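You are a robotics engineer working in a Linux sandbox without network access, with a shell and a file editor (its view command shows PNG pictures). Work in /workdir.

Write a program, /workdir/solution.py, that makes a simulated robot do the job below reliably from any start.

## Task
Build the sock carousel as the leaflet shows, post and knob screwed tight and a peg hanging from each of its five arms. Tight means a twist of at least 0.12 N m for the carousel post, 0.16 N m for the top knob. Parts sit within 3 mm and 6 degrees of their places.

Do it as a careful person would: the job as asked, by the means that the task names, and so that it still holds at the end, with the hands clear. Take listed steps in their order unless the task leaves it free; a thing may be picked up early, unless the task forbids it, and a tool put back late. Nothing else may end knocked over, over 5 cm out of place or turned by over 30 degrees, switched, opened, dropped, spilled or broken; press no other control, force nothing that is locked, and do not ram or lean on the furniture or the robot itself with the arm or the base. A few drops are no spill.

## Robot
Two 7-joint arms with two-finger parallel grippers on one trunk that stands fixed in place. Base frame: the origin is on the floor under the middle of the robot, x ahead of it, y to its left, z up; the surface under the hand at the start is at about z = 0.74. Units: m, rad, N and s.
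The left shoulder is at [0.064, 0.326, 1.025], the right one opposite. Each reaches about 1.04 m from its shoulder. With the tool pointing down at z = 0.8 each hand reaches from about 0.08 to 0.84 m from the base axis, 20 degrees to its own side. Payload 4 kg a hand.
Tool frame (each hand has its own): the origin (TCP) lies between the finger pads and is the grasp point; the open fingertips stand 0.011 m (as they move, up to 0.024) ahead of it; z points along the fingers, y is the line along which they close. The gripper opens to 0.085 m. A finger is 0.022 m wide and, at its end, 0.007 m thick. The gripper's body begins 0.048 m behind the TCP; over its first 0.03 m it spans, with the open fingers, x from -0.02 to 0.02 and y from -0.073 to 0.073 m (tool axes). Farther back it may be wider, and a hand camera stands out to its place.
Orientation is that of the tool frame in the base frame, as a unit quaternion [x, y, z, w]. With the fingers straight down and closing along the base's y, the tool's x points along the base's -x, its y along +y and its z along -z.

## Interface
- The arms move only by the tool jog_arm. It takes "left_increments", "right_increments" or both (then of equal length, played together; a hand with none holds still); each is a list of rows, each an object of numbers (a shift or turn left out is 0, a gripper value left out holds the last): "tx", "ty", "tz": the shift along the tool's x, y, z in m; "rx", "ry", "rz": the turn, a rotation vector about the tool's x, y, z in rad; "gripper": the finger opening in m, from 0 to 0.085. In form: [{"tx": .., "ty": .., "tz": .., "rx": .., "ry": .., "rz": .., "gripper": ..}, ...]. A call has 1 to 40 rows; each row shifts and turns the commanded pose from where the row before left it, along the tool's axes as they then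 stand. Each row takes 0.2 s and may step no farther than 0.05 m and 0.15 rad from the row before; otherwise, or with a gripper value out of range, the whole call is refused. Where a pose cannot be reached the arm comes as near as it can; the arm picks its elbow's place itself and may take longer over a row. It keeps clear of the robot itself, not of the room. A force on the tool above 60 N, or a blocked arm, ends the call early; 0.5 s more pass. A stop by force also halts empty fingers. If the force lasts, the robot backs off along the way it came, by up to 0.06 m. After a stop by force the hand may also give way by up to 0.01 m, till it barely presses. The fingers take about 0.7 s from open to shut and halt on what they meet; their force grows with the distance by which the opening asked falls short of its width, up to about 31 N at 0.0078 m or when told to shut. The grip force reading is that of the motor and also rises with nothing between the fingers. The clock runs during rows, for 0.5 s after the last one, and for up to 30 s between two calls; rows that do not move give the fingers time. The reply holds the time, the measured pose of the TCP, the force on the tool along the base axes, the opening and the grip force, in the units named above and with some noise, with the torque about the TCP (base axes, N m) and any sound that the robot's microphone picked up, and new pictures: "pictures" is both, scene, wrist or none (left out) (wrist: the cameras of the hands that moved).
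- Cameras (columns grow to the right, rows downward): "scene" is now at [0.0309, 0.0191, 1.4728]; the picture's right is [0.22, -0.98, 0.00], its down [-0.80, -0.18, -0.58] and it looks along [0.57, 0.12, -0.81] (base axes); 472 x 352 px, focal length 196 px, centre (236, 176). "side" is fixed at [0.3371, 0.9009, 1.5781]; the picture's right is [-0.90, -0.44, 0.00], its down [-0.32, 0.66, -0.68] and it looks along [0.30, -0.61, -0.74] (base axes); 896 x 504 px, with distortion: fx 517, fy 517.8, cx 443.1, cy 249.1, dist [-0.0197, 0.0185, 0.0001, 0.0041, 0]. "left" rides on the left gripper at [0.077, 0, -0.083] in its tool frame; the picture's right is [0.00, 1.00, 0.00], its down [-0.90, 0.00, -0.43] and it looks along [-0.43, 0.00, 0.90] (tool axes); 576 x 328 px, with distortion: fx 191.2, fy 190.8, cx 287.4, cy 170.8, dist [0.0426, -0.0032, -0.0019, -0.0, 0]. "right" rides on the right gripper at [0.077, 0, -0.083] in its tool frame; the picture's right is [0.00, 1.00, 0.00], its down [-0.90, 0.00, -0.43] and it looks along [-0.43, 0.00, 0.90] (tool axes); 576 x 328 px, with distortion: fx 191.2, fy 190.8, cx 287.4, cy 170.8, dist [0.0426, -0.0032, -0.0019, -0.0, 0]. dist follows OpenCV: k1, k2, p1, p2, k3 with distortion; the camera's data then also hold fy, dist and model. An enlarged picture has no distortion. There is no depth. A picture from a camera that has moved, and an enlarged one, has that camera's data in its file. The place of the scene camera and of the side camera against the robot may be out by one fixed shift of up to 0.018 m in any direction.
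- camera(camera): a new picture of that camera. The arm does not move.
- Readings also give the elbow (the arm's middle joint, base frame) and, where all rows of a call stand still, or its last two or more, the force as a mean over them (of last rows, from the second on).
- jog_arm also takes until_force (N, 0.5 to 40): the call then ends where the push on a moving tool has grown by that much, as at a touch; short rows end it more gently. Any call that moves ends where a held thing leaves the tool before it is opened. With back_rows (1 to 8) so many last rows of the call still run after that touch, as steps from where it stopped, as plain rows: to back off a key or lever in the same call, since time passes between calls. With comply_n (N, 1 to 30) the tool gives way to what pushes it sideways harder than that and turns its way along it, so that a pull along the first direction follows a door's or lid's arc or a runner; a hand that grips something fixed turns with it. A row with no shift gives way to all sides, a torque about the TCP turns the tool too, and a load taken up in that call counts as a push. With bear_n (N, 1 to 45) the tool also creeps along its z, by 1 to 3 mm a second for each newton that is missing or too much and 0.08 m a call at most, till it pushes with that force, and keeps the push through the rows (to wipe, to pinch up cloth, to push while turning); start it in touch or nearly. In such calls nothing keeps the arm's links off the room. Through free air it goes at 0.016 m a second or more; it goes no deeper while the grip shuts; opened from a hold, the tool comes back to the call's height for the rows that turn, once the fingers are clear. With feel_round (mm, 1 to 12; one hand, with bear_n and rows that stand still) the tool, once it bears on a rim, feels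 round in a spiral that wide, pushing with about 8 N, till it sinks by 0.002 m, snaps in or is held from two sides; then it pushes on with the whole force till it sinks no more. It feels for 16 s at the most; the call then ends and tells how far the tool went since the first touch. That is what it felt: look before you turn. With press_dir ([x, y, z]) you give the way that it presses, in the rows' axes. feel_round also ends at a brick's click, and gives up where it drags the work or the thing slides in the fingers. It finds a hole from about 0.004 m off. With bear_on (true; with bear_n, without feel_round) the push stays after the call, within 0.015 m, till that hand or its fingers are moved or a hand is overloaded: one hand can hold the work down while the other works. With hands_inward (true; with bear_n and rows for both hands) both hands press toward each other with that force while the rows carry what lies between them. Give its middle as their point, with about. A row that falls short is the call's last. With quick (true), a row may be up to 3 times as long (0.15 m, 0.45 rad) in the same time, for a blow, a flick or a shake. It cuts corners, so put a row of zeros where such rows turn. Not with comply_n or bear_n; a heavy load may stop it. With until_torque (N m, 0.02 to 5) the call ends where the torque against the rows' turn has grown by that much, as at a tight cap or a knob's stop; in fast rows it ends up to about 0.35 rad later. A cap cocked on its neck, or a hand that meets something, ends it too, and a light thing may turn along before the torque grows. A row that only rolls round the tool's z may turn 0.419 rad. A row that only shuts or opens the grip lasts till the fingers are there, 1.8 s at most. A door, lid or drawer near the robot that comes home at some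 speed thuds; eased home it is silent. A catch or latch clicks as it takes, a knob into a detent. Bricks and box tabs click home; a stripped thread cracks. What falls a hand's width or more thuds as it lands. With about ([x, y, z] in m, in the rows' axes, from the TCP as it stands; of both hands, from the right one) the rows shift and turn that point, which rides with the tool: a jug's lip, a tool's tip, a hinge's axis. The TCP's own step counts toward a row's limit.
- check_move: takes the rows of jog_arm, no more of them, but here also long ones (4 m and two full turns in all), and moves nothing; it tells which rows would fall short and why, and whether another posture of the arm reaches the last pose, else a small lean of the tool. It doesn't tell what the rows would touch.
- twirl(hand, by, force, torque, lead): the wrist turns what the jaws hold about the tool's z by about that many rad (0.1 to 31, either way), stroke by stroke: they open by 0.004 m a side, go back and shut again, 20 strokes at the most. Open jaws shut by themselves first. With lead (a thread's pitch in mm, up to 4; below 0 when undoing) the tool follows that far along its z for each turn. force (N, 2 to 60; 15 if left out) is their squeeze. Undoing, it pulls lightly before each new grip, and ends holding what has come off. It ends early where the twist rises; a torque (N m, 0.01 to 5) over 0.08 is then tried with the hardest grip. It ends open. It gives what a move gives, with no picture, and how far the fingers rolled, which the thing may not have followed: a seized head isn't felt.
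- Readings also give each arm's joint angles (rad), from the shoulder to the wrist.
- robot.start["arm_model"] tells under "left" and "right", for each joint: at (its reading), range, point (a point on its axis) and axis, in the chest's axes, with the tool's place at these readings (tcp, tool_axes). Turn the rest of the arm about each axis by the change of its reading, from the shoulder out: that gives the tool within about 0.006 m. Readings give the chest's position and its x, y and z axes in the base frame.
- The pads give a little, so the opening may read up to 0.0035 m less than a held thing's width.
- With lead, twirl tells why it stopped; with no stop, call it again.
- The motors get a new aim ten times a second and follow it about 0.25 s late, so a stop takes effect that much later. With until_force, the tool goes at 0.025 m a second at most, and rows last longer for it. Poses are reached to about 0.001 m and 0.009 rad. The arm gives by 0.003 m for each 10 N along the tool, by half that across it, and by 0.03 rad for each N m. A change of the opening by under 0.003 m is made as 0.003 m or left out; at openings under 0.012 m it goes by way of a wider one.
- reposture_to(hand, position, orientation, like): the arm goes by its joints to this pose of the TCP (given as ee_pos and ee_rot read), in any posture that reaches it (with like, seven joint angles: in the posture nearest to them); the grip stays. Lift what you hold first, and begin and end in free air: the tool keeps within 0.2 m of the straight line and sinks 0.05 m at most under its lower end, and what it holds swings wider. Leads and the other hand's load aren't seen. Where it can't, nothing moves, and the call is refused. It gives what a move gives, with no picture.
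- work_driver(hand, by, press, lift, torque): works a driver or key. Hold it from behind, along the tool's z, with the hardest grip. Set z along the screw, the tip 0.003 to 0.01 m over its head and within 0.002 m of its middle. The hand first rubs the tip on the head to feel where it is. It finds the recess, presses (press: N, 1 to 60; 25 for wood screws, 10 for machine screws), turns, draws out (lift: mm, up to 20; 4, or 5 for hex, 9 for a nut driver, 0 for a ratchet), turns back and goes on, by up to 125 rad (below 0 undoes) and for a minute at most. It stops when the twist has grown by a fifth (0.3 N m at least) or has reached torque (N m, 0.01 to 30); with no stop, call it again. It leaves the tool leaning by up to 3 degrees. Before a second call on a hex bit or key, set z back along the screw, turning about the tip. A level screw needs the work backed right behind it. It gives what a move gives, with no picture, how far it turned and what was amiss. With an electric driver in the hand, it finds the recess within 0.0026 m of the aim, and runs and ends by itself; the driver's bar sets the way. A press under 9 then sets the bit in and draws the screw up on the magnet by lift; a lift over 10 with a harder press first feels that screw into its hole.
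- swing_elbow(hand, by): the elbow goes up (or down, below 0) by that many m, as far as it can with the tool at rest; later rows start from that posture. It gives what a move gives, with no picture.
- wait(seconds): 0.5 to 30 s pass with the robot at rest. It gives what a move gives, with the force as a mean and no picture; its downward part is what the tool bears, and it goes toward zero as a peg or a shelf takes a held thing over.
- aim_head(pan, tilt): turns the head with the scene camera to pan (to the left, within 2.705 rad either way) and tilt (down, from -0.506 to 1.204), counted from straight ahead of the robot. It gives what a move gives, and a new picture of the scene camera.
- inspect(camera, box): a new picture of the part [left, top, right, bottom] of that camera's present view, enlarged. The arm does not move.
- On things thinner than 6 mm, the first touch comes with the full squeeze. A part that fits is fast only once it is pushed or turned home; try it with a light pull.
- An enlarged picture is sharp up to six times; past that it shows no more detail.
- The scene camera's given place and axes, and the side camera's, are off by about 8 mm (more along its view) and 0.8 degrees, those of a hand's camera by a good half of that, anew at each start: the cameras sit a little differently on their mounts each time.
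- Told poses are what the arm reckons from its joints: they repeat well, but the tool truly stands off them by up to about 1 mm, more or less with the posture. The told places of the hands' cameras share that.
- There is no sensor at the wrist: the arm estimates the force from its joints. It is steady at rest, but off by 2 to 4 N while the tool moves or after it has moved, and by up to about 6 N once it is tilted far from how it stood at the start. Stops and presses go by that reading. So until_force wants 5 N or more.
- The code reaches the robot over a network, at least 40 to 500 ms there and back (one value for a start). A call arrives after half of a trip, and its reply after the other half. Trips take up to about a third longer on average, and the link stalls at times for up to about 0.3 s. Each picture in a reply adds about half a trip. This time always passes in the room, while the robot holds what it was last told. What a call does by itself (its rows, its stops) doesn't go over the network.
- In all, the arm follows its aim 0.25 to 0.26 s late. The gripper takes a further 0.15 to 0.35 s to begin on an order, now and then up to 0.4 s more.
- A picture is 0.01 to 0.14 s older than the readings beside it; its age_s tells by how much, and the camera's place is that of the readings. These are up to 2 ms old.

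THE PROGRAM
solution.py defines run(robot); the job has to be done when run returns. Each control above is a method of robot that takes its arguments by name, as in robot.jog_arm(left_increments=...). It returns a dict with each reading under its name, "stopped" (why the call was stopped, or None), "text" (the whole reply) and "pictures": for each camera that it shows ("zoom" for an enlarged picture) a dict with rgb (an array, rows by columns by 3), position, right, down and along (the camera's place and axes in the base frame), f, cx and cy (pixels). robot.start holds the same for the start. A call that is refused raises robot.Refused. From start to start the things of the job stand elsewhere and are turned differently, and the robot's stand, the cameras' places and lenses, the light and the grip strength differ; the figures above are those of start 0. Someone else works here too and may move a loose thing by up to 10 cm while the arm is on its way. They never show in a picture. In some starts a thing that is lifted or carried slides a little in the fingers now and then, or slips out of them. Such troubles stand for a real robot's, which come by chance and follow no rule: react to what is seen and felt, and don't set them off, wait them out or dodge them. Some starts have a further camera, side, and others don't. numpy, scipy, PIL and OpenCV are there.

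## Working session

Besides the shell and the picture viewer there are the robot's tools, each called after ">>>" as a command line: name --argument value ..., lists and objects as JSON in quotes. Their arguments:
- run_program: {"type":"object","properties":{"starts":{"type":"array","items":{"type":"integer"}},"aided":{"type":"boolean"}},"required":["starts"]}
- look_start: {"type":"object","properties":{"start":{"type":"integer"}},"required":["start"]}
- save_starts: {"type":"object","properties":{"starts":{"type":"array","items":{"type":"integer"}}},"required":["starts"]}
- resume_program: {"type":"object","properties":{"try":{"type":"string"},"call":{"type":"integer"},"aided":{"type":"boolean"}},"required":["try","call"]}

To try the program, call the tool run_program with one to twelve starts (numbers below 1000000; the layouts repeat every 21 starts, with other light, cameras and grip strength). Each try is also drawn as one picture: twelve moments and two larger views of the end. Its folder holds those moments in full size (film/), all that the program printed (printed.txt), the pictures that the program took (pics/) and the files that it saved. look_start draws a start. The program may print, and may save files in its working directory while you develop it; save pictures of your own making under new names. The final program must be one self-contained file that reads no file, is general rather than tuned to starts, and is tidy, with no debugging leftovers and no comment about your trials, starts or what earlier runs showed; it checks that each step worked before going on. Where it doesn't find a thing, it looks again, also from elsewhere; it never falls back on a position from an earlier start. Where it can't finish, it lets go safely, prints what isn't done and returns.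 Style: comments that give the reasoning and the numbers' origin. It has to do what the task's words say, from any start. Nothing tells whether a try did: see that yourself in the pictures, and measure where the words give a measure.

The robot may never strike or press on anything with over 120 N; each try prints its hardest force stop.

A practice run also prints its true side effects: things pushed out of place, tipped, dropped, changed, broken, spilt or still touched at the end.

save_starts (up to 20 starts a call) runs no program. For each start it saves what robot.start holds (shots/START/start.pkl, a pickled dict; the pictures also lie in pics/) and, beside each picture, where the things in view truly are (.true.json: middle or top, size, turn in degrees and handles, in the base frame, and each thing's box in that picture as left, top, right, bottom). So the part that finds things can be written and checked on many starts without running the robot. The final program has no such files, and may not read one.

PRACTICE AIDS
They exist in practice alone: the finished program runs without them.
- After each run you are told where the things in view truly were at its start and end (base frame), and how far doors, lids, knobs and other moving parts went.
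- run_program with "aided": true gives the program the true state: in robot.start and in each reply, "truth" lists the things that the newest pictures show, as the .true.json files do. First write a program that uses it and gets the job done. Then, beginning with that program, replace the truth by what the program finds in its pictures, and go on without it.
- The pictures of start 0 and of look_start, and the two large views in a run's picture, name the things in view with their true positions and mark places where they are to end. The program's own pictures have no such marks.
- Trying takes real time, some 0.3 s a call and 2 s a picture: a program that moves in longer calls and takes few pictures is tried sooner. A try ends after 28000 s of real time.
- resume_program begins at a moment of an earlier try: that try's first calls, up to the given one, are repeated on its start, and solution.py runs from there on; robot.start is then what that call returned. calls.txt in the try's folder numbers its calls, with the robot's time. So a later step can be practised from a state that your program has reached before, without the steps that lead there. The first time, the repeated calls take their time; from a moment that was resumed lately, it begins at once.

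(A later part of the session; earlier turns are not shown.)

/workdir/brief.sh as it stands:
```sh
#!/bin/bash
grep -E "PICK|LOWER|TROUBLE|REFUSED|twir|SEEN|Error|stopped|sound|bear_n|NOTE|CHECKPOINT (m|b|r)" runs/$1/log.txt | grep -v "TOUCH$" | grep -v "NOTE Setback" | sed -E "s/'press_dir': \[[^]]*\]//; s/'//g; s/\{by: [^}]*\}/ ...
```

```bash
cd /workdir; grep -v "search\|fit  " runs/025_start21/log.txt | tail -32 | head -20 | cut -c1-200; echo; ./brief.sh 025_start22 150 | grep -n "" | grep -E "PICK|TROUBLE|CP m|SEEN carousel hub" | sed -n 18,50p
```

```text
[1577.6 #492]    repo r {} [0.5003, -0.0346, 0.8328] [ 0.3  -0.27  0.44] F [-5.0, 2.7, -0.9] Tz -0.61 w 0.0341 
[1577.6 #493] PICK right arm(on end 0.96) at [498.74  61.2  797.81] grasp [21.48  0.   14.73] tilt 50/50 open 34 way 1 -> upright [490.31 140.   758.86] cost 1.50
[1579.9 #494]    repo r {} [0.4982, 0.0203, 0.7869] [-0.25 -0.15 -0.27] F [-3.5, 2.6, -2.1] Tz -0.42 w 0.0341 
[1581.9 #495]    jog_ r {'until_force': 10} [0.4986, 0.0436, 0.768]  F [-2.7, 2.5, -1.2] Tz -0.41 w 0.0341 
[1583.3 #496]    jog_ r {} [0.4985, 0.0434, 0.7679]  F [-2.9, 2.6, -2.6] Tz -0.41 w 0.012 
[1585.5 #497]    jog_ r {} [0.4995, 0.0428, 0.8483]  F [-3.7, 0.9, -2.4] Tz -0.42 w 0.012 
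[1585.5 #497] FORCED DROP arm [499.58  60.67 878.38]
[1586.7 #498]    jog_ r {} [0.4994, 0.0429, 0.8482]  F [-3.7, 0.9, -2.4] Tz -0.4 w 0.0241 
[1588.3 #499]    wait r {'seconds': 1} [0.4994, 0.0429, 0.8482]  F [-3.6, 0.9, -2.4] Tz -0.41 w 0.0241 
[1589.9 #500] SEEN carousel arm [0.46, 0.051, 0.755] 161.0 180
[1589.9 #500]    jog_ r {} [0.4994, 0.0429, 0.8482]  F [-3.7, 0.9, -2.3] Tz -0.43 w 0.0 
[1589.9 #500] TROUBLE the arm has slipped
[1589.9 #500] NOTE Setback: the arm has slipped.
[1589.9 #500] CHECKPOINT lost
[1591.3 #501]    jog_ r {} [0.4994, 0.0429, 0.8482]  F [-3.7, 0.9, -2.3] Tz -0.43 w 0.032 
[1594.9 #502]    wait r {'seconds': 3} [0.4994, 0.0429, 0.8482]  F [-3.6, 0.9, -2.3] Tz -0.42 w 0.032 
[1594.9 #502] TROUBLE there is no free way for the right arm
[1594.9 #502] NOTE Setback: there is no free way for the right arm.
[1594.9 #502] TROUBLE there is no free way for the right arm
[1594.9 #502] NOTE Setback: there is no free way for the right arm.

46:[ 846.2 #254] CP mounted arm
47:[ 858.9 #258] PICK left arm(upright 0.79) at [779.65 275.54 746.49] grasp [21.19 0. 23.99] tilt 28/20 open 34 way 1 -> seat [595.53 60.51 918.5 ] cost
49:[ 888.9 #274] CP mounted arm
50:[ 900.3 #278] PICK right arm(on its left 0.84) at [ 425.14 -248.76 750.83] grasp [ 24. -18.09 6. ] tilt 3/90 open 34 way 1 -> seat [624.43 41.87 918.5
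54:[ 918.6 #284] TROUBLE the arm has slipped
55:[ 950.6 #294] CP moved arm
56:[ 990.5 #299] PICK right arm(upside down 0.80) at [357.63 119.91 755.27] grasp [ 22.23 0. -15.5 ] tilt 39/50 open 34 way 1 -> on end [402.6 161.5 746.
59:[1019.4 #311] CP moved arm
60:[1034.0 #316] PICK left arm(on end 0.50) at [400. 160. 798.18] grasp [26.62 0. 20.85] tilt 50/40 open 34 way 1 -> seat [616.21 64.16 918.5 ] cost 1.31
62:[1075.0 #331] CP mounted arm
63:[1107.8 #335] PICK right arm(on its right 0.80) at [ 443.6 -457.96 750.29] grasp [37.4 19.29 6. ] tilt 6/80 open 34 way 1 -> on end [402.6 158.5 746.6
65:[1121.2 #342] TROUBLE the arm has slipped
66:[1175.2 #353] PICK right arm(upside down 0.74) at [ 427.03 -444.49 755.45] grasp [ 68. 0. -14.09] tilt 1/90 open 34 way 1 -> on end [463. 240. 746.6] 
68:[1201.9 #366] CP moved arm
72:[1206.1 #368] TROUBLE the right arm stopped on its way: None
76:[1207.4 #369] TROUBLE the right arm stopped on its way: None
80:[1208.7 #370] TROUBLE the right arm stopped on its way: None
81:[1226.0 #377] PICK right arm(on end 0.96) at [458.63 241.12 798.47] grasp [63.84 2.79 6. ] tilt 10/90 open 34 way 1 -> seat [608.1 30.31 918.5 ] cost 
86:[1241.2 #383] TROUBLE the arm has slipped
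88:[1282.1 #393] PICK left arm(upside down 0.73) at [433.84 211.63 755.89] grasp [ 25.5 0. -13.95] tilt 49/40 open 34 way 1 -> on end [457.4 238.5 746.6]
90:[1310.8 #405] CP moved arm
91:[1323.7 #410] PICK right arm(on end 0.96) at [459.62 241.25 799.53] grasp [28.85 0. 18.62] tilt 40/50 open 34 way 1 -> seat [607.93 30.27 918.5 ] cost
112:[1446.7 #479] TROUBLE the arm has given way in the fingers
113:[1456.5 #482] SEEN carousel hub [0.443, 0.111, 0.752] 109.0 0
117:[1522.3 #504] PICK right arm(on rails 0.70) at [371.9 110.8 760.37] grasp [21.19 0. 23.99] tilt 23/20 open 34 way 1 -> seat [609.47 30.21 918.5 ] cost
119:[1549.6 #514] TROUBLE the hub is not where it was
122:[1640.1 #541] CP moved arm
123:[1661.3 #544] PICK left arm(on rails 0.61) at [419.77 179.28 754.88] grasp [15. 0. 26.59] tilt 0/0 open 34 way 1 -> seat [609.46 30.26 918.5 ] cost 0.
124:[1684.8 #553] TROUBLE the arm has slid too far in the fingers
125:[1749.7 #570] CP moved arm
126:[1768.4 #573] PICK right arm(on rails 0.61) at [420.21 173.5 757.09] grasp [34. 0. 20.09] tilt 2/0 open 34 way 1 -> seat [610.39 28.01 918.5 ] cost 0.
128:[1780.3 #579] SEEN carousel hub [0.445, 0.105, 0.753] 109.0 0
130:[1783.3 #581] TROUBLE the arm has slipped
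```

```bash
cd /workdir; awk '/#410\]/,/#483\]/' runs/025_start22/log.txt | grep -E "LOWER|bear_n|TROUBLE|SEEN|fit  |until_force.: 20|thud" | sed -E "s/'press_dir': \[[^]]*\]//; s/ +/ /g" | cut -c1-170 | tail -62; echo; awk '/#201\]/,/#225\]/' runs/025_start9/log.txt | grep -v "search\|fit  " | cut -c1-230 | tail -14
```

```text
[1344.1 #419] fit v419 arm moved [-0.01 0.02 -0. ] [-0. 0. -0.] support 0.70/202
[1353.0 #422] LOWER [0. 0. 0.] above 5.5 of 18.0 nose [-0.04 0.29 5.68]
[1355.2 #423] jog_ r {'bear_n': 10, 'comply_n': 4, } [0.615, 0.0001, 0.9504] F [2.2, -0.9, 8.6] Tz 0.78 w 0.012 
[1357.9 #425] jog_ r {'until_force': 20} [0.6145, 0.0004, 0.9691] F [3.0, 0.9, 0.8] Tz 0.5 w 0.012 
[1360.5 #429] fit v429 arm moved [ 0.02 0.01 -0. ] [ 0.03 -0.12 0. ] support 0.70/200
[1367.5 #432] LOWER [0. 0. 0.] above 5.2 of 18.0 nose [0.57 0.74 5.34]
[1369.7 #433] jog_ r {'bear_n': 10, 'comply_n': 4, } [0.6128, -0.0007, 0.9494] F [3.3, -0.3, 10.1] Tz 0.71 w 0.012 
[1372.4 #435] jog_ r {'until_force': 20} [0.6127, -0.0014, 0.9693] F [3.1, 2.4, 0.7] Tz 0.59 w 0.012 
[1376.4 #437] LOWER [1.2 0. 0. ] above 5.0 of 18.0 nose [0.68 0.65 5.2 ]
[1378.6 #438] jog_ r {'bear_n': 10, 'comply_n': 4, } [0.6124, -0.0005, 0.95] F [3.3, 0.5, 9.4] Tz 0.59 w 0.012 
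[1381.3 #440] jog_ r {'until_force': 20} [0.6121, -0.0008, 0.9691] F [3.4, 2.4, 0.8] Tz 0.55 w 0.012 
[1385.2 #442] LOWER [-1.2 0. 0. ] above 5.6 of 18.0 nose [-0.92 0.61 5.64]
[1387.4 #443] jog_ r {'bear_n': 10, 'comply_n': 4, } [0.6127, 0.0009, 0.95] F [3.5, 0.3, 9.2] Tz 0.77 w 0.012 
[1390.0 #445] jog_ r {'until_force': 20} [0.6124, 0.0009, 0.9692] F [2.4, 1.3, 1.1] Tz 0.55 w 0.012 
[1394.0 #447] LOWER [0.6 1.04 0. ] above 5.1 of 18.0 nose [0.47 1.45 5.3 ]
[1396.2 #448] jog_ r {'bear_n': 10, 'comply_n': 4, } [0.6139, -0.0004, 0.9493] F [4.0, 1.0, 10.5] Tz 0.8 w 0.012 
[1398.9 #450] jog_ r {'until_force': 20} [0.6137, -0.0004, 0.9692] F [2.9, 2.1, -0.2] Tz 0.65 w 0.012 
[1402.8 #452] LOWER [-0.6 -1.04 0. ] above 6.3 of 18.0 nose [-0.46 -1.37 6.25]
[1405.0 #453] jog_ r {'bear_n': 10, 'comply_n': 4, } [0.6112, 0.0008, 0.9511] F [3.1, 0.2, 9.6] Tz 0.99 w 0.012 
[1407.7 #455] jog_ r {'until_force': 20} [0.6111, 0.0008, 0.9692] F [3.3, 2.1, 0.9] Tz 0.6 w 0.012 
[1412.0 #457] LOWER [-0.6 1.04 0. ] above 5.3 of 18.0 nose [-0.09 1.42 5.38]
[1414.2 #458] jog_ r {'bear_n': 10, 'comply_n': 4, } [0.6132, -0.0001, 0.9496] F [1.7, -0.4, 10.7] Tz 0.69 w 0.012 
[1416.9 #460] jog_ r {'until_force': 20} [0.6134, -0.0005, 0.9694] F [3.3, 1.1, 1.1] Tz 0.63 w 0.012 
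[1420.7 #462] LOWER [ 0.6 -1.04 0. ] above 6.6 of 18.0 nose [ 0.44 -1.33 6.54]
[1422.9 #463] jog_ r {'bear_n': 10, 'comply_n': 4, } [0.6111, -0.0001, 0.9514] F [0.9, 0.6, 9.2] Tz 0.58 w 0.012 
[1425.6 #465] jog_ r {'until_force': 20} [0.6112, -0.0003, 0.9692] F [3.1, 2.1, -0.7] Tz 0.57 w 0.012 
[1427.9 #469] fit v469 arm moved [ 0.02 0.01 -0. ] [ 0.01 -0.08 -0.01] support 0.68/200
[1434.6 #472] LOWER [0. 0. 0.] above 5.0 of 18.0 nose [0.06 0.03 4.89]
[1436.8 #473] jog_ r {'bear_n': 10, 'comply_n': 4, } [0.6135, -0.001, 0.9497] F [3.1, 0.4, 10.1] Tz 0.9 w 0.012 
[1439.5 #475] jog_ r {'until_force': 20} [0.6135, -0.0005, 0.9693] F [4.1, 1.8, 0.6] Tz 0.68 w 0.012 
[1443.7 #477] LOWER [1.82 1.05 0. ] above 4.1 of 18.0 nose [1.68 2.3 4.22]
[1445.9 #478] jog_ r {'bear_n': 10, 'comply_n': 4, } [0.6157, -0.0033, 0.9376] F [3.3, -1.3, 7.4] Tz 1.07 w 0.012 
[1446.7 #479] TROUBLE the arm has given way in the fingers
[1448.5 #480] jog_ r {'until_force': 20} [0.6156, -0.0033, 0.9574] F [2.6, 1.2, 0.5] Tz 0.63 w 0.012 
[1456.5 #482] SEEN carousel hub [0.443, 0.111, 0.752] 109.0 0
[1456.5 #482] SEEN carousel arm [0.42, 0.177, 0.76] 109.0 3
[1456.5 #482] SEEN carousel arm [0.422, 0.044, 0.76] -107.0 3
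[1456.5 #482] SEEN carousel arm [0.373, 0.11, 0.76] -179.0 3
[1456.5 #482] repo r {} [0.4408, 0.2305, 1.1407] [-0.12 0.01 0.7 ] F [1.2, -0.1, -0.4] Tz 0.29 w 0.012 heard: thud

[ 685.3 #217]    repo l {} [0.3547, -0.1033, 0.9866] [ 0.07 -0.19 -0.6 ] F [-5.8, -1.1, 0.1] Tz -0.2 w 0.012 
[ 686.9 #218]    repo l {} [0.3485, -0.0769, 0.8305] [-0.38 -0.09 -0.07] F [-5.2, -1.0, -0.1] Tz -0.15 w 0.012 
[ 689.9 #220]    jog_ l {} [0.3486, -0.077, 0.8305]  F [-4.7, -1.3, 0.1] Tz -0.18 w 0.012 
[ 690.8 #221]    repo l {} [0.3486, -0.0771, 0.8039] [ 0.08  0.   -0.23] F [-3.8, -1.3, 0.7] Tz 0.09 w 0.012 
[ 692.4 #222]    jog_ l {'until_force': 7.0} [0.3482, -0.0773, 0.8002]  F [-5.2, 0.0, 6.3] Tz 0.06 w 0.012 
[ 692.4 #222] LOWER [0. 0. 0.] above 0.1 of 0.0 nose [ 0.16  0.3  -0.13]
[ 694.0 #223]    jog_ l {} [0.3482, -0.0773, 0.8001]  F [-3.8, -0.7, 0.4] Tz 0.06 w 0.022 
[ 695.1 #224]    jog_ l {} [0.3329, -0.0857, 0.8037]  F [-5.6, -0.5, -1.6] Tz -0.27 w 0.022 left hand out of reach, approached as far as the arm can: row 3 (row 3: the arm would meet the robot's body; short by 0.01 m and 0.0 rad)
[ 695.1 #224] CHECKPOINT moved arm
[ 695.1 #224] MOUNT arm
[ 695.1 #224] REFUSED reposture_to {'hand': 'left', 'position': [0.292, -0.109, 0.819], 'like': [1.607, 1.227, 0.0, 1.261, 0.935, 1.627, -2.595]} it found no way there; nothing moved
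[ 695.1 #224] REFUSED reposture_to {'hand': 'left', 'position': [0.313, -0.099, 0.812], 'like': [1.59, 1.225, 0.035, 1.308, 0.941, 1.565, -2.608]} it found no way there; nothing moved
[ 695.1 #224] REFUSED reposture_to {'hand': 'left', 'position': [0.323, -0.092, 0.808], 'like': [1.582, 1.224, 0.053, 1.332, 0.943, 1.534, -2.615]} it found no way there; nothing moved
[ 696.9 #225]    jog_ l {'until_force': 15} [0.333, -0.0855, 0.8036]  F [-5.6, -0.3, -1.5] Tz -0.29 w 0.022 left hand out of reach, approached as far as the arm can: row 1 (row 1: the arm would meet the robot's body; short by 0.01
```

View /workdir/v/a.png

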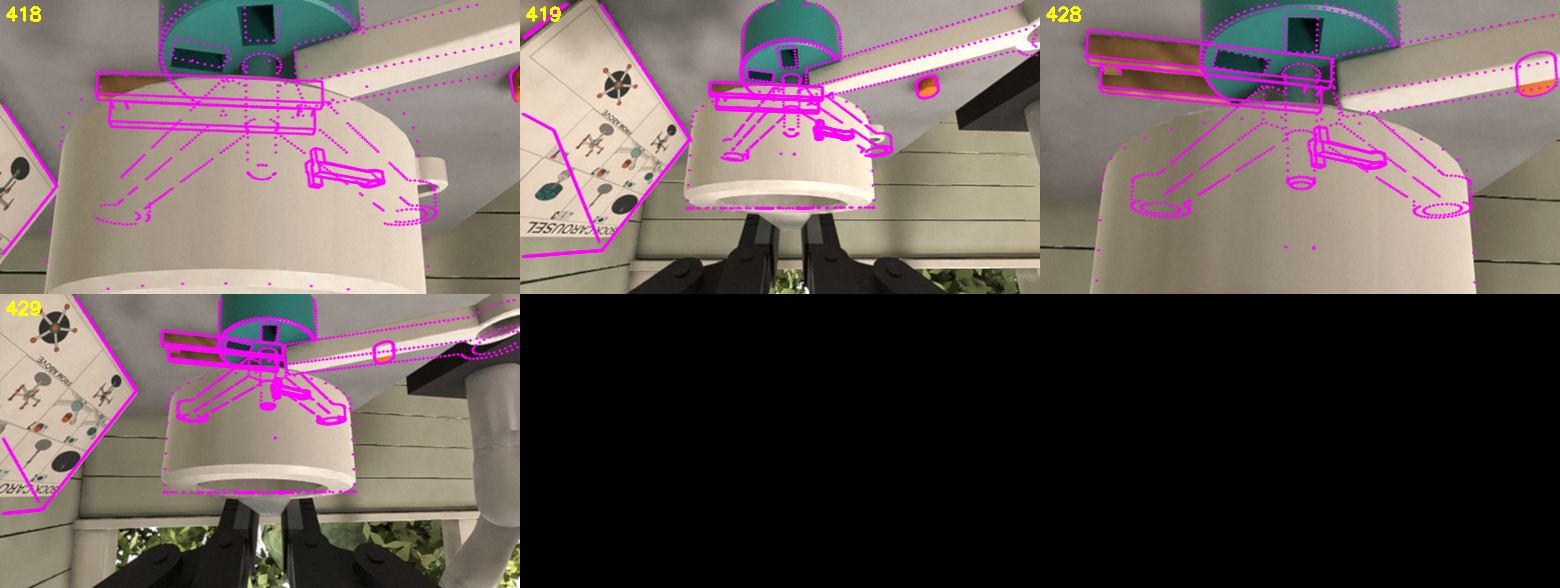

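View /workdir/v/a.png

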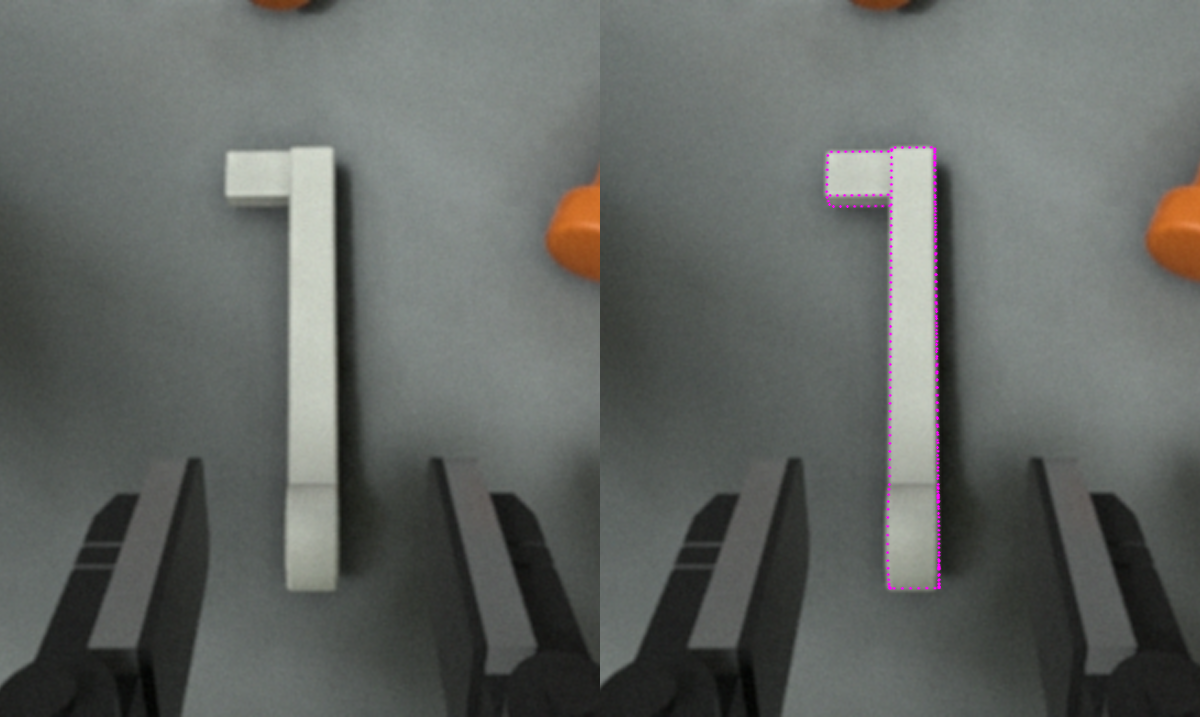

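```bash
cd /workdir && cat src/90_job.py
```

```text
# ---------------------------------------------------------------- the job

PITCH = 1.25 * MM  # both threads are M8
TIGHT = 0.3  # N m; about twice what is asked, and less than the 0.5 at which the fingers slip
ROLLS = (0, 1.3, -1.3)  # of the tool, for looks from three sides


class Builder(Handler):
    setbacks = 0  # in a row

    def seats(self, kind):
        """The free seats for a kind of part; a round one may go on any way round."""
        mounted = self.world.mounted

        def round_seats(host, x, z, depth, thread=0.0, drop=0.0):
            return [Seat(host, Pose([x, 0, z * MM], about_z(a)), depth * MM - drop, thread=thread * MM, drop=drop)
                    for a in np.arange(12) * np.pi / 6]

        if kind is POST:
            seats = round_seats(mounted(FOOT)[0], 0, 28.5, 13.5, 5)
        elif kind is ARM:
            seats = [Seat(mounted(HUB)[0], Pose(R=about_z(k * FIFTH)) @ Pose([SOCKET_RADIUS, 0, 25 * MM]), 18 * MM)
                     for k in range(5)]
        elif kind is PEG:
            seats = [seat for arm in mounted(ARM) for seat in round_seats(arm, EYE_RADIUS, 12, 56, drop=DROP)]
        else:
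            seats = round_seats(mounted(POST)[0], 0, *{HUB: (125, 59), DISC: (162, 22), KNOB: (172, 12, 7)}[kind])
        return [seat for seat in seats if all(seat.pose.gap(t.pose)[0] > 0.015 for t in mounted(kind))]

    def plan(self, kind):
        """The next move: a part straight to its seat, or into a handier lie, or a neighbour out of its way."""
        if not self.world.lying(kind):
            self.seek(kind)
        things, seats = self.world.lying(kind), self.seats(kind)
        if not things:
            raise Trouble(f"no loose {kind.name} is to be found")
        for moves in zip(*[self.planner.ways(thing, seats) for thing in things]):
            if any(moves):
                return min(filter(None, moves), key=lambda move: move.cost)
        for neighbour in self.parts_near(np.vstack([thing.skin for thing in things]), 0.06):
            move = neighbour not in things and self.planner.aside(neighbour)
            if move:
                return move
        # From afar, one way of lying may pass for another, so it is first looked at more closely.
        thing = things[self.setbacks % len(things)]
        self.world.observe(self.look_at(thing.middle, thing.shape.radius + 0.04, 0.12, ROLLS[self.setbacks % 3]))
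        if thing in self.world.loose:
            self.free_up(thing)
        raise Trouble(f"no {kind.name} can be taken as it lies")

    def parts_near(self, points, distance):
        """The loose parts within that distance of the points, the nearest first."""
        gaps = {t: t.distance(points).min() for t in self.world.loose if t.kind in ORDER}
        return sorted((t for t in gaps if gaps[t] < distance), key=gaps.get)

    def make_room(self):
        """Moves the parts that the growing carousel would shut in, and brings the foot within reach."""
        planner = self.planner
        for thing in self.parts_near(planner.finished().skin, 0.25):
            if thing.kind not in (POST, HUB) and thing in self.world.loose and not planner.stays_in_reach(thing):
                move = planner.aside(thing)
                if move:
                    self.carry(move)
        if planner.upright_shift().any():
            self.drag_foot(planner.upright_shift())

    def drag_foot(self, shift):
        """The foot is too heavy to lift by its stud, but it slides."""
        foot = self.world.built[0]
        for thing in self.parts_near(foot.skin + shift, 5 * MM):
            move = self.planner.aside(thing)
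            if not (move and self.carry(move)):
                raise Trouble(f"the {thing.kind.name} is in the foot's way")
        if self.unconfirmed([foot]):
            raise Trouble("the foot is not where it was")
        move = self.planner.best_move(foot, [Seat(None, foot.pose.shifted(shift))], [shift])
        if not move:
            raise Trouble("the foot is out of reach")
        hand, pose = move.hand, foot.pose @ move.grasp
        self.work_with(hand)
        self.travel(hand, backed(pose, LOOK_BACK), pose, pose.shifted(shift))
        self.pinch(hand, pose, move.width, move.opening)
        hand.jog(pose.shifted(shift), step=3 * MM, until_force=30)
        foot.pose = foot.pose.shifted((hand.pose.p - pose.p) * [1, 1, 0])
        hand.settle(hand.pose)
        hand.set_fingers(move.opening)
        hand.jog(backed(hand.pose, LOOK_BACK))
        if self.unconfirmed([foot]) or self.planner.upright_shift().any():
            raise Trouble("the foot is not yet within reach")

    def screw(self, hand, seat, grasp):
        """Turns the part that stands on its thread until it is tight, and ends with the fingers open."""
        start, rolled = hand.held.pose @ grasp, 0.0
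        # If the part has slid in the fingers, the hand is not on its axis.
        hand.load = None
        hand.set_fingers(hand.load_width + 10 * MM)
        hand.settle(start)
        # Slipping fingers roll on without the thread, so a few more calls of two turns are allowed than it takes.
        for _ in range(int(seat.thread / PITCH / 2) + 4):
            reply = hand.read(self.robot.twirl(hand=hand.name, by=4 * np.pi, force=20, torque=TIGHT, lead=PITCH / MM))
            rolled += reply["fingers rolled"]
            if reply["stopped"] and "twist" not in reply["stopped"]:
                break
            # A rub may stop one call; only a tight thread stops a new one at once.
            if reply["stopped"] and reply["fingers rolled"] < 0.5:
                return rolled * PITCH / (2 * np.pi) > seat.thread / 2
            sunk = min(rolled * PITCH / (2 * np.pi), seat.thread)
            hand.settle(Pose(start.p - sunk * UP, hand.pose.R))
        return False

    def unconfirmed(self, parts):
        """Looks at mounted parts from above, from up to three sides; gives those not seen in their places."""
        for roll in ROLLS:
            if parts:
                middle = np.mean([t.middle for t in parts], axis=0)
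                radius = max(np.linalg.norm(t.middle - middle) + t.shape.radius for t in parts) + 0.015
                view = self.look_at(middle, radius, 0.1 + radius, roll)
                parts = [t for t in parts if not self.world.confirm(view, t)]
        return parts

    def review(self, parts):
        """A part that is not seen in its place, and turns up on the table, has to be mounted again."""
        for part in self.unconfirmed(parts):
            self.world.built.remove(part)
            self.world.tumbled.add(part.kind)
            self.seek(part.kind, part.middle)
            if self.world.missing(part.kind):
                print(f"The {part.kind.name} was felt to go home, but cannot be made out in the pictures.")
                self.world.built.append(part)

    def relocate(self):
        """Looks for the foot again, from above the carousel's top; someone may have moved it."""
        foot = self.world.built[0]
        view = self.look_at(foot.middle, 0.2, 0.35)
        if not self.world.confirm(view, foot):
            self.world.follow(foot, (self.world.find_foot([view]) or foot).pose)

    def mount(self, kind):
        if kind is POST:
            self.make_room()
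        move = self.carry(self.plan(kind))
        if not (move and move.seat.host):
            return
        hand, seat = move.hand, move.seat
        self.insert(hand, seat)
        part = seat.filled(kind)
        self.world.built.append(part)
        if seat.thread and not self.screw(hand, seat, move.grasp):
            print(f"The {kind.name} may not be tight.")
        self.release(hand)
        # The knob fixes the arms, and after the last peg everything that shows is checked once more.
        self.review([part] + self.world.mounted(ARM) * (kind is KNOB) if self.to_do() else
                    [t for t in self.world.built if t.kind in (ARM, KNOB, PEG)])

    def to_do(self):
        return [kind for k, kind in enumerate(ORDER) if len(self.world.mounted(kind)) <= ORDER[:k].count(kind)]

    def persist(self, step):
        """Takes a step; after a setback, frees the hands and tries it again."""
        for setbacks in range(6):
            self.setbacks = setbacks
            try:
                for hand in self.hands:
                    if hand.load:
                        self.empty(hand)
                if setbacks and self.world.built:
                    self.relocate()
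                return step()
            except Trouble as trouble:
                print(f"Setback: {trouble}.")
                if self.attempt:
                    self.planner.failed.append((self.attempt.hand, self.attempt.thing.pose @ self.attempt.grasp))
                    self.attempt = None
        raise Trouble("too many setbacks in a row")

    def build(self):
        self.persist(self.get_bearings)
        # Besides the moves to the seats, a part may need two to turn it and one to free it.
        for _ in range(4 * len(ORDER)):
            if self.to_do():
                self.persist(lambda: self.mount(self.to_do()[0]))

    def withdraw(self):
        for hand in self.hands:
            for step in [self.empty] * bool(hand.load) + [self.park]:
                try:
                    step(hand)
                except Trouble as trouble:
                    print(f"Setback: {trouble}.")


def run(robot):
    builder = Builder(robot)
    try:
        builder.build()
    except Trouble:
        print("Giving up.")
    builder.withdraw()
    left = builder.to_do()
    print(f"Not mounted: {', '.join(kind.name for kind in left)}." if left else "The carousel is built.")
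```

```bash
cd /workdir && cat src/80_handling.py src/70_looking.py
```

```text
# ---------------------------------------------------------------- handling

TOUCH = 7.0  # N; the force reading wanders by up to 4 N while the tool moves
SEATED = 3 * MM  # heights are known to about 1.5 mm each from the camera and from the arm
# Where to aim when a part does not go in. The narrowest mouth, the knob's, takes it from about 0.8 mm off,
# which rings of six round the seen place cover without a gap. At no offset, it is looked at afresh.
PECKS = [0 * UP] + [r * MM * about_z(np.radians(first + a))[:, 0] for r, first in (
    (0, 0), (1.2, 0), (0, 0), (2.1, 30), (2.4, 0)) for a in ((0, 180, 60, 240, 120, 300) if r else (0,))]


class Handler(Explorer):
    """Picks things up and puts them in their seats, looking again before each contact."""

    attempt = None  # the move that is under way

    def approach(self, move):
        """Brings the hand before its thing and looks; gives the move as it has to be made now, if there is one."""
        for _ in range(4):
            hand, thing, self.attempt = move.hand, move.thing, move
            pose = thing.pose @ move.grasp
            self.work_with(hand)
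            hand.set_fingers(move.opening)
            self.travel(hand, backed(pose, LOOK_BACK), pose, pose.shifted(move.way_out[-1]))
            self.world.observe(hand.photo(thing.middle, thing.shape.radius + 0.035))
            seen = [t for t in self.world.lying(thing.kind)
                    if t.score > FAIR and np.linalg.norm(t.middle - thing.middle) < 0.04]
            if not seen:
                self.world.forget(thing)
                self.seek(thing.kind, thing.middle)
                return None
            move = move.again(min(seen, key=lambda t: np.linalg.norm(t.middle - thing.middle)))
            if not move:
                return None
            distance, angle = hand.pose.gap(backed(move.thing.pose @ move.grasp, LOOK_BACK))
            if move.hand is hand and distance < 0.04 and angle < 0.4:
                return move
        raise Trouble(f"the {thing.kind.name} looks different from every side")

    def pinch(self, hand, pose, width, opening):
        """Goes in along the fingers and shuts them; draws back again unless they hold something of that width."""
        if abs(hand.opening - opening) > 2 * MM:
            hand.set_fingers(opening)
        if hand.pose.gap(backed(pose, LOOK_BACK))[0] > 8 * MM or hand.pose.gap(pose)[1] > 0.1:
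            hand.settle(backed(pose, LOOK_BACK))
        hand.settle(backed(pose, 0.03))
        stopped = hand.jog(pose, step=5 * MM, until_force=10)["stopped"]
        if not stopped or hand.pose.gap(pose)[0] < 2 * MM:
            hand.set_fingers(0)
        if not hand.grips(width):
            hand.set_fingers(opening)
            hand.jog(backed(hand.pose, LOOK_BACK))
            raise Trouble("the fingers did not get round the part")

    def pick(self, move):
        hand, thing = move.hand, move.thing
        pose = thing.pose @ move.grasp
        self.pinch(hand, pose, move.width, move.opening)
        self.world.forget(thing)
        # The pads centre the thing between them; along them it stays where it lay.
        held = hand.pose.inv() @ thing.pose
        hand.load, hand.load_width = Thing(thing.kind, move.grasp.inv(), thing.rest), move.width
        hand.load.pose.p[::2] = held.p[::2]
        hand.origin = pose.shifted(move.way_out[-1] - LIFT * UP)
        hand.jog(*[pose.shifted(shift) for shift in move.way_out], step=0.012)

    def measure_load(self, hand, seat, close_up=None):
        """Finds how a part sits in the fingers, where it may have slid or swung, and whether it can still be seated."""
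        held, axes, planned = hand.held, hand.pose.R, hand.load.pose
        view = hand.photo(held.pose(held.shape.hull), 12 * MM)
        # Where a peg showed only its head, it is not known which way its flat tail faces, nor does it matter.
        unknown = held.kind is PEG and not PEG.rests[hand.load.rest].period
        firm, spin = max(((search(view, held.shape, held.pose @ spin, (1.5, 0.8, 1, 0.8, 1.5, 0.8), axes), spin)
                          for k in range(8 if unknown else 1) for spin in [Pose(R=about_z(k * np.pi / 8))]),
                         key=lambda pair: pair[0].evidence)
        # One that sits as planned has a support of 0.65 or more. One that does not has gone the way of its weight.
        guesses = [held.pose] + [held.pose.turned(turn(swing * axes[:, 1]), hand.pose.p).shifted(-slide * UP)
                                 for swing in (-0.45, 0, 0.45) for slide in (4 * MM, 14 * MM) if firm.support < 0.65]
        slid = max((search(view, held.shape, guess @ spin, (9, 1, 9, 1, 16, 2), axes) for guess in guesses),
                   key=lambda seen: seen.evidence)
        seen = slid if slid.support > firm.support + 0.08 and slid.evidence > firm.evidence else firm
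        if seen.support < 0.45:
            raise Trouble(f"the {held.kind.name} cannot be made out in the fingers")
        if close_up:
            seen = fit([view, close_up], held.shape, seen.pose, (1, 0.6, 0.6, 0.6, 1, 0.6), axes, 1.5 * MM)
        hand.load.pose = view.tool.inv() @ seen.pose @ spin.inv()
        distance, angle = planned.gap(hand.load.pose)
        if (distance > 4 * MM or angle > 0.08) and not self.planner.can_seat(hand, seat):
            raise Trouble(f"the {held.kind.name} has slid too far in the fingers")

    def present(self, hand, seat):
        """Holds a part near its seat and finds both in one picture, so that the camera's errors cancel."""
        self.travel(hand, *self.planner.outlook(hand, seat))
        nose, host = hand.load.kind.nose, seat.host
        view = hand.photo((seat.pose(nose) + seat.depth * UP + hand.held.pose(nose)) / 2, 0.04)
        self.measure_load(hand, seat, view)
        view.held = [hand.held]
        seen = self.world.sight(view, host)
        if seen.support < 0.3:
            raise Trouble(f"the {host.kind.name} is not where it was")
        self.world.follow(host, seen.pose)

    def lower(self, hand, seat, offset=0 * UP):
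        """Lowers the held part toward its seat until it touches; gives how far above the seat it stopped."""
        goal = (seat.pose @ Pose(offset)) @ hand.load.pose.inv()
        entry = goal.shifted((seat.depth + HOVER) * UP)
        if hand.pose.gap(entry)[0] > 8 * MM:
            hand.jog(entry.shifted(max(hand.pose.p[2] - entry.p[2], 0) * UP))
        hand.settle(entry)
        hand.jog(goal.shifted(-SEATED * UP), step=2 * MM, until_force=TOUCH)
        return hand.pose.p[2] - goal.p[2]

    def push(self, hand, above):
        """Bears down on the held part, giving way sideways, while it sinks; gives how far above its seat it ends."""
        seated = hand.pose.p[2] - above
        for _ in range(8):
            before = hand.pose.p[2]
            hand.play([{"tz": 0.0}] * 8, bear_n=10, comply_n=4, press_dir=(-hand.pose.R[2]).tolist())
            if hand.pose.p[2] > before - 1.5 * MM or hand.pose.p[2] < seated - 2 * SEATED:
                break
        # The arm is left aiming deeper than it stands, and would dive when the fingers open.
        hand.settle(hand.pose)
        return hand.pose.p[2] - seated

    def insert(self, hand, seat):
        """Gets the held part into its seat, as far as that goes without turning."""
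        for offset in PECKS:
            if not offset.any():
                self.present(hand, seat)
            above = self.lower(hand, seat, offset)
            if above > seat.depth + SEATED / 2:
                # Nothing stands that high, so the part hangs lower in the fingers than it seems to.
                hand.load.pose = hand.pose.inv() @ hand.held.pose.shifted((seat.depth - above) * UP)
                above = seat.depth
            elif seat.thread + SEATED / 2 < above < seat.depth - (SEATED if seat.depth > 0.02 else 0):
                # It may have caught the edge of the opening, or rub on its way down.
                above = self.push(hand, above)
            if above < -2 * SEATED:
                raise Trouble(f"the {hand.load.kind.name} has given way in the fingers")
            # A part that is stuck more than half way in is held askew. Let go, it rights itself.
            if above < (seat.thread + seat.depth) / 2:
                return
            hand.jog(hand.pose.shifted((seat.depth + HOVER + 2 * MM - above) * UP), step=4 * MM, until_force=20)
        raise Trouble(f"the {hand.load.kind.name} does not go into its seat")

    def release(self, hand):
        hand.load = None
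        if hand.opening < hand.load_width + 5 * MM:
            hand.set_fingers(hand.load_width + 10 * MM)
        hand.jog(backed(hand.pose, RETREAT), step=0.01)

    def set_down(self, hand, seat):
        """Lays the held part on the table, to be taken again."""
        kind, entry = hand.load.kind, (seat.pose @ hand.load.pose.inv()).shifted(HOVER * UP)
        self.travel(hand, entry.shifted(0.015 * UP), entry)
        self.measure_load(hand, seat)
        self.lower(hand, seat)
        self.release(hand)
        self.world.loose.append(seat.filled(kind))

    def carry(self, move):
        """Picks a thing up and, unless it is bound for the carousel, lays it down; gives the move that was made."""
        move = self.approach(move)
        if move:
            self.attempt = move
            self.pick(move)
            if not move.seat.host:
                self.set_down(move.hand, move.seat)
        return move

    def free_up(self, thing):
        """Pushes a thing that no pinch can get at into the open, if there is a way to."""
        nudge = self.planner.nudge(thing)
        if nudge:
            hand, pose, shift = nudge
            self.work_with(hand)
            hand.set_fingers(0)
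            self.travel(hand, backed(pose, LOOK_BACK), pose, pose.shifted(shift))
            hand.jog(pose, pose.shifted(shift), step=5 * MM, until_force=10)
            hand.jog(backed(hand.pose, RETREAT))
            self.world.forget(thing)
            self.world.tumbled.add(thing.kind)
            self.seek(thing.kind, thing.middle + shift)

    def empty(self, hand):
        """After a setback: puts back what the fingers still hold, and looks where the part has come to lie."""
        if hand.grips(hand.load_width):
            hand.jog(hand.pose.shifted(0.02 * UP), step=5 * MM, until_force=20)
            self.travel(hand, hand.origin.shifted(LIFT * UP), hand.origin)
            hand.jog(hand.origin, step=4 * MM, until_force=TOUCH)
            lost = hand.held
            self.release(hand)
        else:
            lost, hand.load = hand.held, None
            hand.set_fingers(hand.load_width + 0.02)
        self.world.lose(lost)
        self.robot.wait(seconds=3)
        self.seek(lost.kind, lost.middle)

# ---------------------------------------------------------------- moving about and looking

# Tool x, tool z and outward tilt of three views that overlap and cover one side of the table.
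SURVEY = ((0.47, 1.12, 0.0), (0.55, 1.12, 0.25), (0.62, 1.14, 0.5))
SURVEY_SHIFTS = (0.0, -0.13, 0.1)  # sideways, for a second and a third look
# Views for calibration: the target's place in the tool frame, the tool's roll, and its tilt. Pure rolls
# at two distances give the tool's axis in the picture; the others give scale and turn about that axis.
CALIBRATION = [((0, 0, 0.19), -1.7, 0), ((0, 0, 0.085), -1.7, 0), ((0, 0, 0.085), 0, 0), ((0, 0, 0.085), 1.7, 0),
               ((0, 0, 0.19), 1.7, 0), ((0, 0, 0.19), 0, 0), ((0.03, 0.07, 0.1), 0, 0), ((0.03, -0.07, 0.1), 0, 0),
               ((0.02, 0, 0.11), 0, 0.4), ((0.05, 0, 0.11), 0, -0.3)]


class Explorer:
    """Takes the hands about, and keeps the world up to date with their cameras."""

    def __init__(self, robot):
        self.robot, self.world = robot, World()
        self.hands = [Hand(robot, name) for name in ("left", "right")]
        self.planner = Planner(self.world, self.hands)

    def travel(self, hand, *run):
        for pose, joints in self.planner.road(hand, *run):
            hand.go(pose, joints)

    def park(self, hand):
        if hand.pose.gap(hand.home)[0] > 0.02:
            self.travel(hand, hand.home)

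    def work_with(self, hand):
        for other in self.hands:
            if other is not hand:
                self.park(other)

    def look_at(self, point, radius, distance=0.2, roll=0.0):
        """A picture of what lies round a point, from above; if it can be, with the nearest hand and as asked."""
        hands, points = sorted(self.hands, key=lambda hand: np.linalg.norm(hand.pose.p - point)), self.world.obstacles()
        for yaw, farther, hand, tilt in itertools.product((roll, 0), (0, 0.08, 0.16), hands, (0, 0.2, 0.4, 0.6, -0.2)):
            outward = heading(point - hand.chain.shoulder)
            R = tool_facing(outward + yaw, tilt, outward)
            # 30 mm toward the camera's side lies the middle of what the fingers leave free.
            pose = Pose(point - R @ [0.03, 0, distance + farther], R)
            if hand.chain.solve(pose) is not None and self.planner.clearance(pose, hand.opening, points, hand.load) > 0.02:
                self.work_with(hand)
                self.travel(hand, pose)
                return hand.photo(point, radius)
        raise Trouble("neither hand can get a view")

    def survey_views(self, shift=0.0):
        views = []
        for hand in self.hands:
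            self.work_with(hand)
            for x, z, tilt in SURVEY:
                self.travel(hand, Pose([x, (0.27 + shift) * hand.chain.side, z], tool_facing(0, tilt)))
                # The part of the picture that the fingers leave free.
                views.append(hand.zoom(np.tile(hand.frame_size, 2) * [0.195, 0, 0.805, 0.61]))
        return views

    def get_bearings(self):
        """Finds the leaflet and the foot, calibrates the cameras, and then finds all the rest."""
        for hand in self.hands:
            hand.go(hand.home, hand.chain.solve(hand.home))
        views = []
        for shift in SURVEY_SHIFTS:
            views += self.survey_views(shift)
            self.world.take_stock(views, ("wood", "teal", "orange"))
            if self.world.stand and self.world.built:
                break
        for hand in reversed(self.hands):
            self.calibrate(hand)
        self.world = self.planner.world = World()
        self.world.take_stock(views)
        if not self.world.built:
            raise Trouble("the foot is not to be found")

    def seek(self, kind, near=None):
        """Looks for the missing parts of a kind: first where one was lost, then all over, up to three times."""
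        world = self.world
        if near is not None:
            world.observe(self.look_at(np.r_[near[:2], TABLE], 0.2))
        for shift in SURVEY_SHIFTS:
            if world.missing(kind):
                world.take_stock(self.survey_views(shift))
            if world.missing(kind):
                world.tumbled.add(kind)

    def calibration_poses(self, hand, target):
        outward, points = heading(target.middle - hand.chain.shoulder), self.world.obstacles()
        poses = [Pose(target.middle - R @ place, R) for place, roll, tilt in CALIBRATION
                 for R in [tool_facing(outward + roll, tilt, outward)]]
        return [pose for pose in poses if hand.chain.solve(pose) is not None
                and self.planner.clearance(pose, hand.opening, points) > 0.02]

    def calibrate(self, hand):
        """Finds how a camera truly sits on its hand, from views of one small part from many sides."""
        self.work_with(hand)
        handy = hand.chain.shoulder * [1, 0.5, 1] + [0.45, 0, 0]
        targets = [(t, self.calibration_poses(hand, t)) for t in self.world.loose
                   if t.kind in (HUB, DISC, KNOB, PEG) and t.rest != "in the rack"]
        targets.sort(key=lambda entry: 0.15 * (entry[0].kind in (KNOB, PEG)) - 0.1 * len(entry[1]) - 0.3 * entry[0].score
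                     + np.linalg.norm((entry[0].middle - handy)[:2]))
        for target, poses in targets[:3]:
            sightings, pose, misses = [], target.pose, np.zeros(0)
            for where in poses:
                self.travel(hand, where)
                doubt = 8 if len(sightings) > 2 else 20
                view = hand.photo(pose(target.shape.middle), target.shape.radius + doubt * MM)
                seen = search(view, target.shape, pose, (doubt, doubt, 6, 1, 1, 8 * (target.kind in (HUB, PEG))))
                if seen.support > 0.45:
                    sightings.append((view.tool, view.camera.pose.inv()(seen.pose(target.shape.middle))))
                    hand.lens, middle, misses = fit_lens(hand.mount, sightings, target.middle)
                    pose = seen.pose.shifted(middle - seen.pose(target.shape.middle))
            if np.count_nonzero(misses < 1 * MM) >= 7:
                return
            hand.lens = hand.mount
        raise Trouble(f"the {hand.name} camera could not be calibrated")
```

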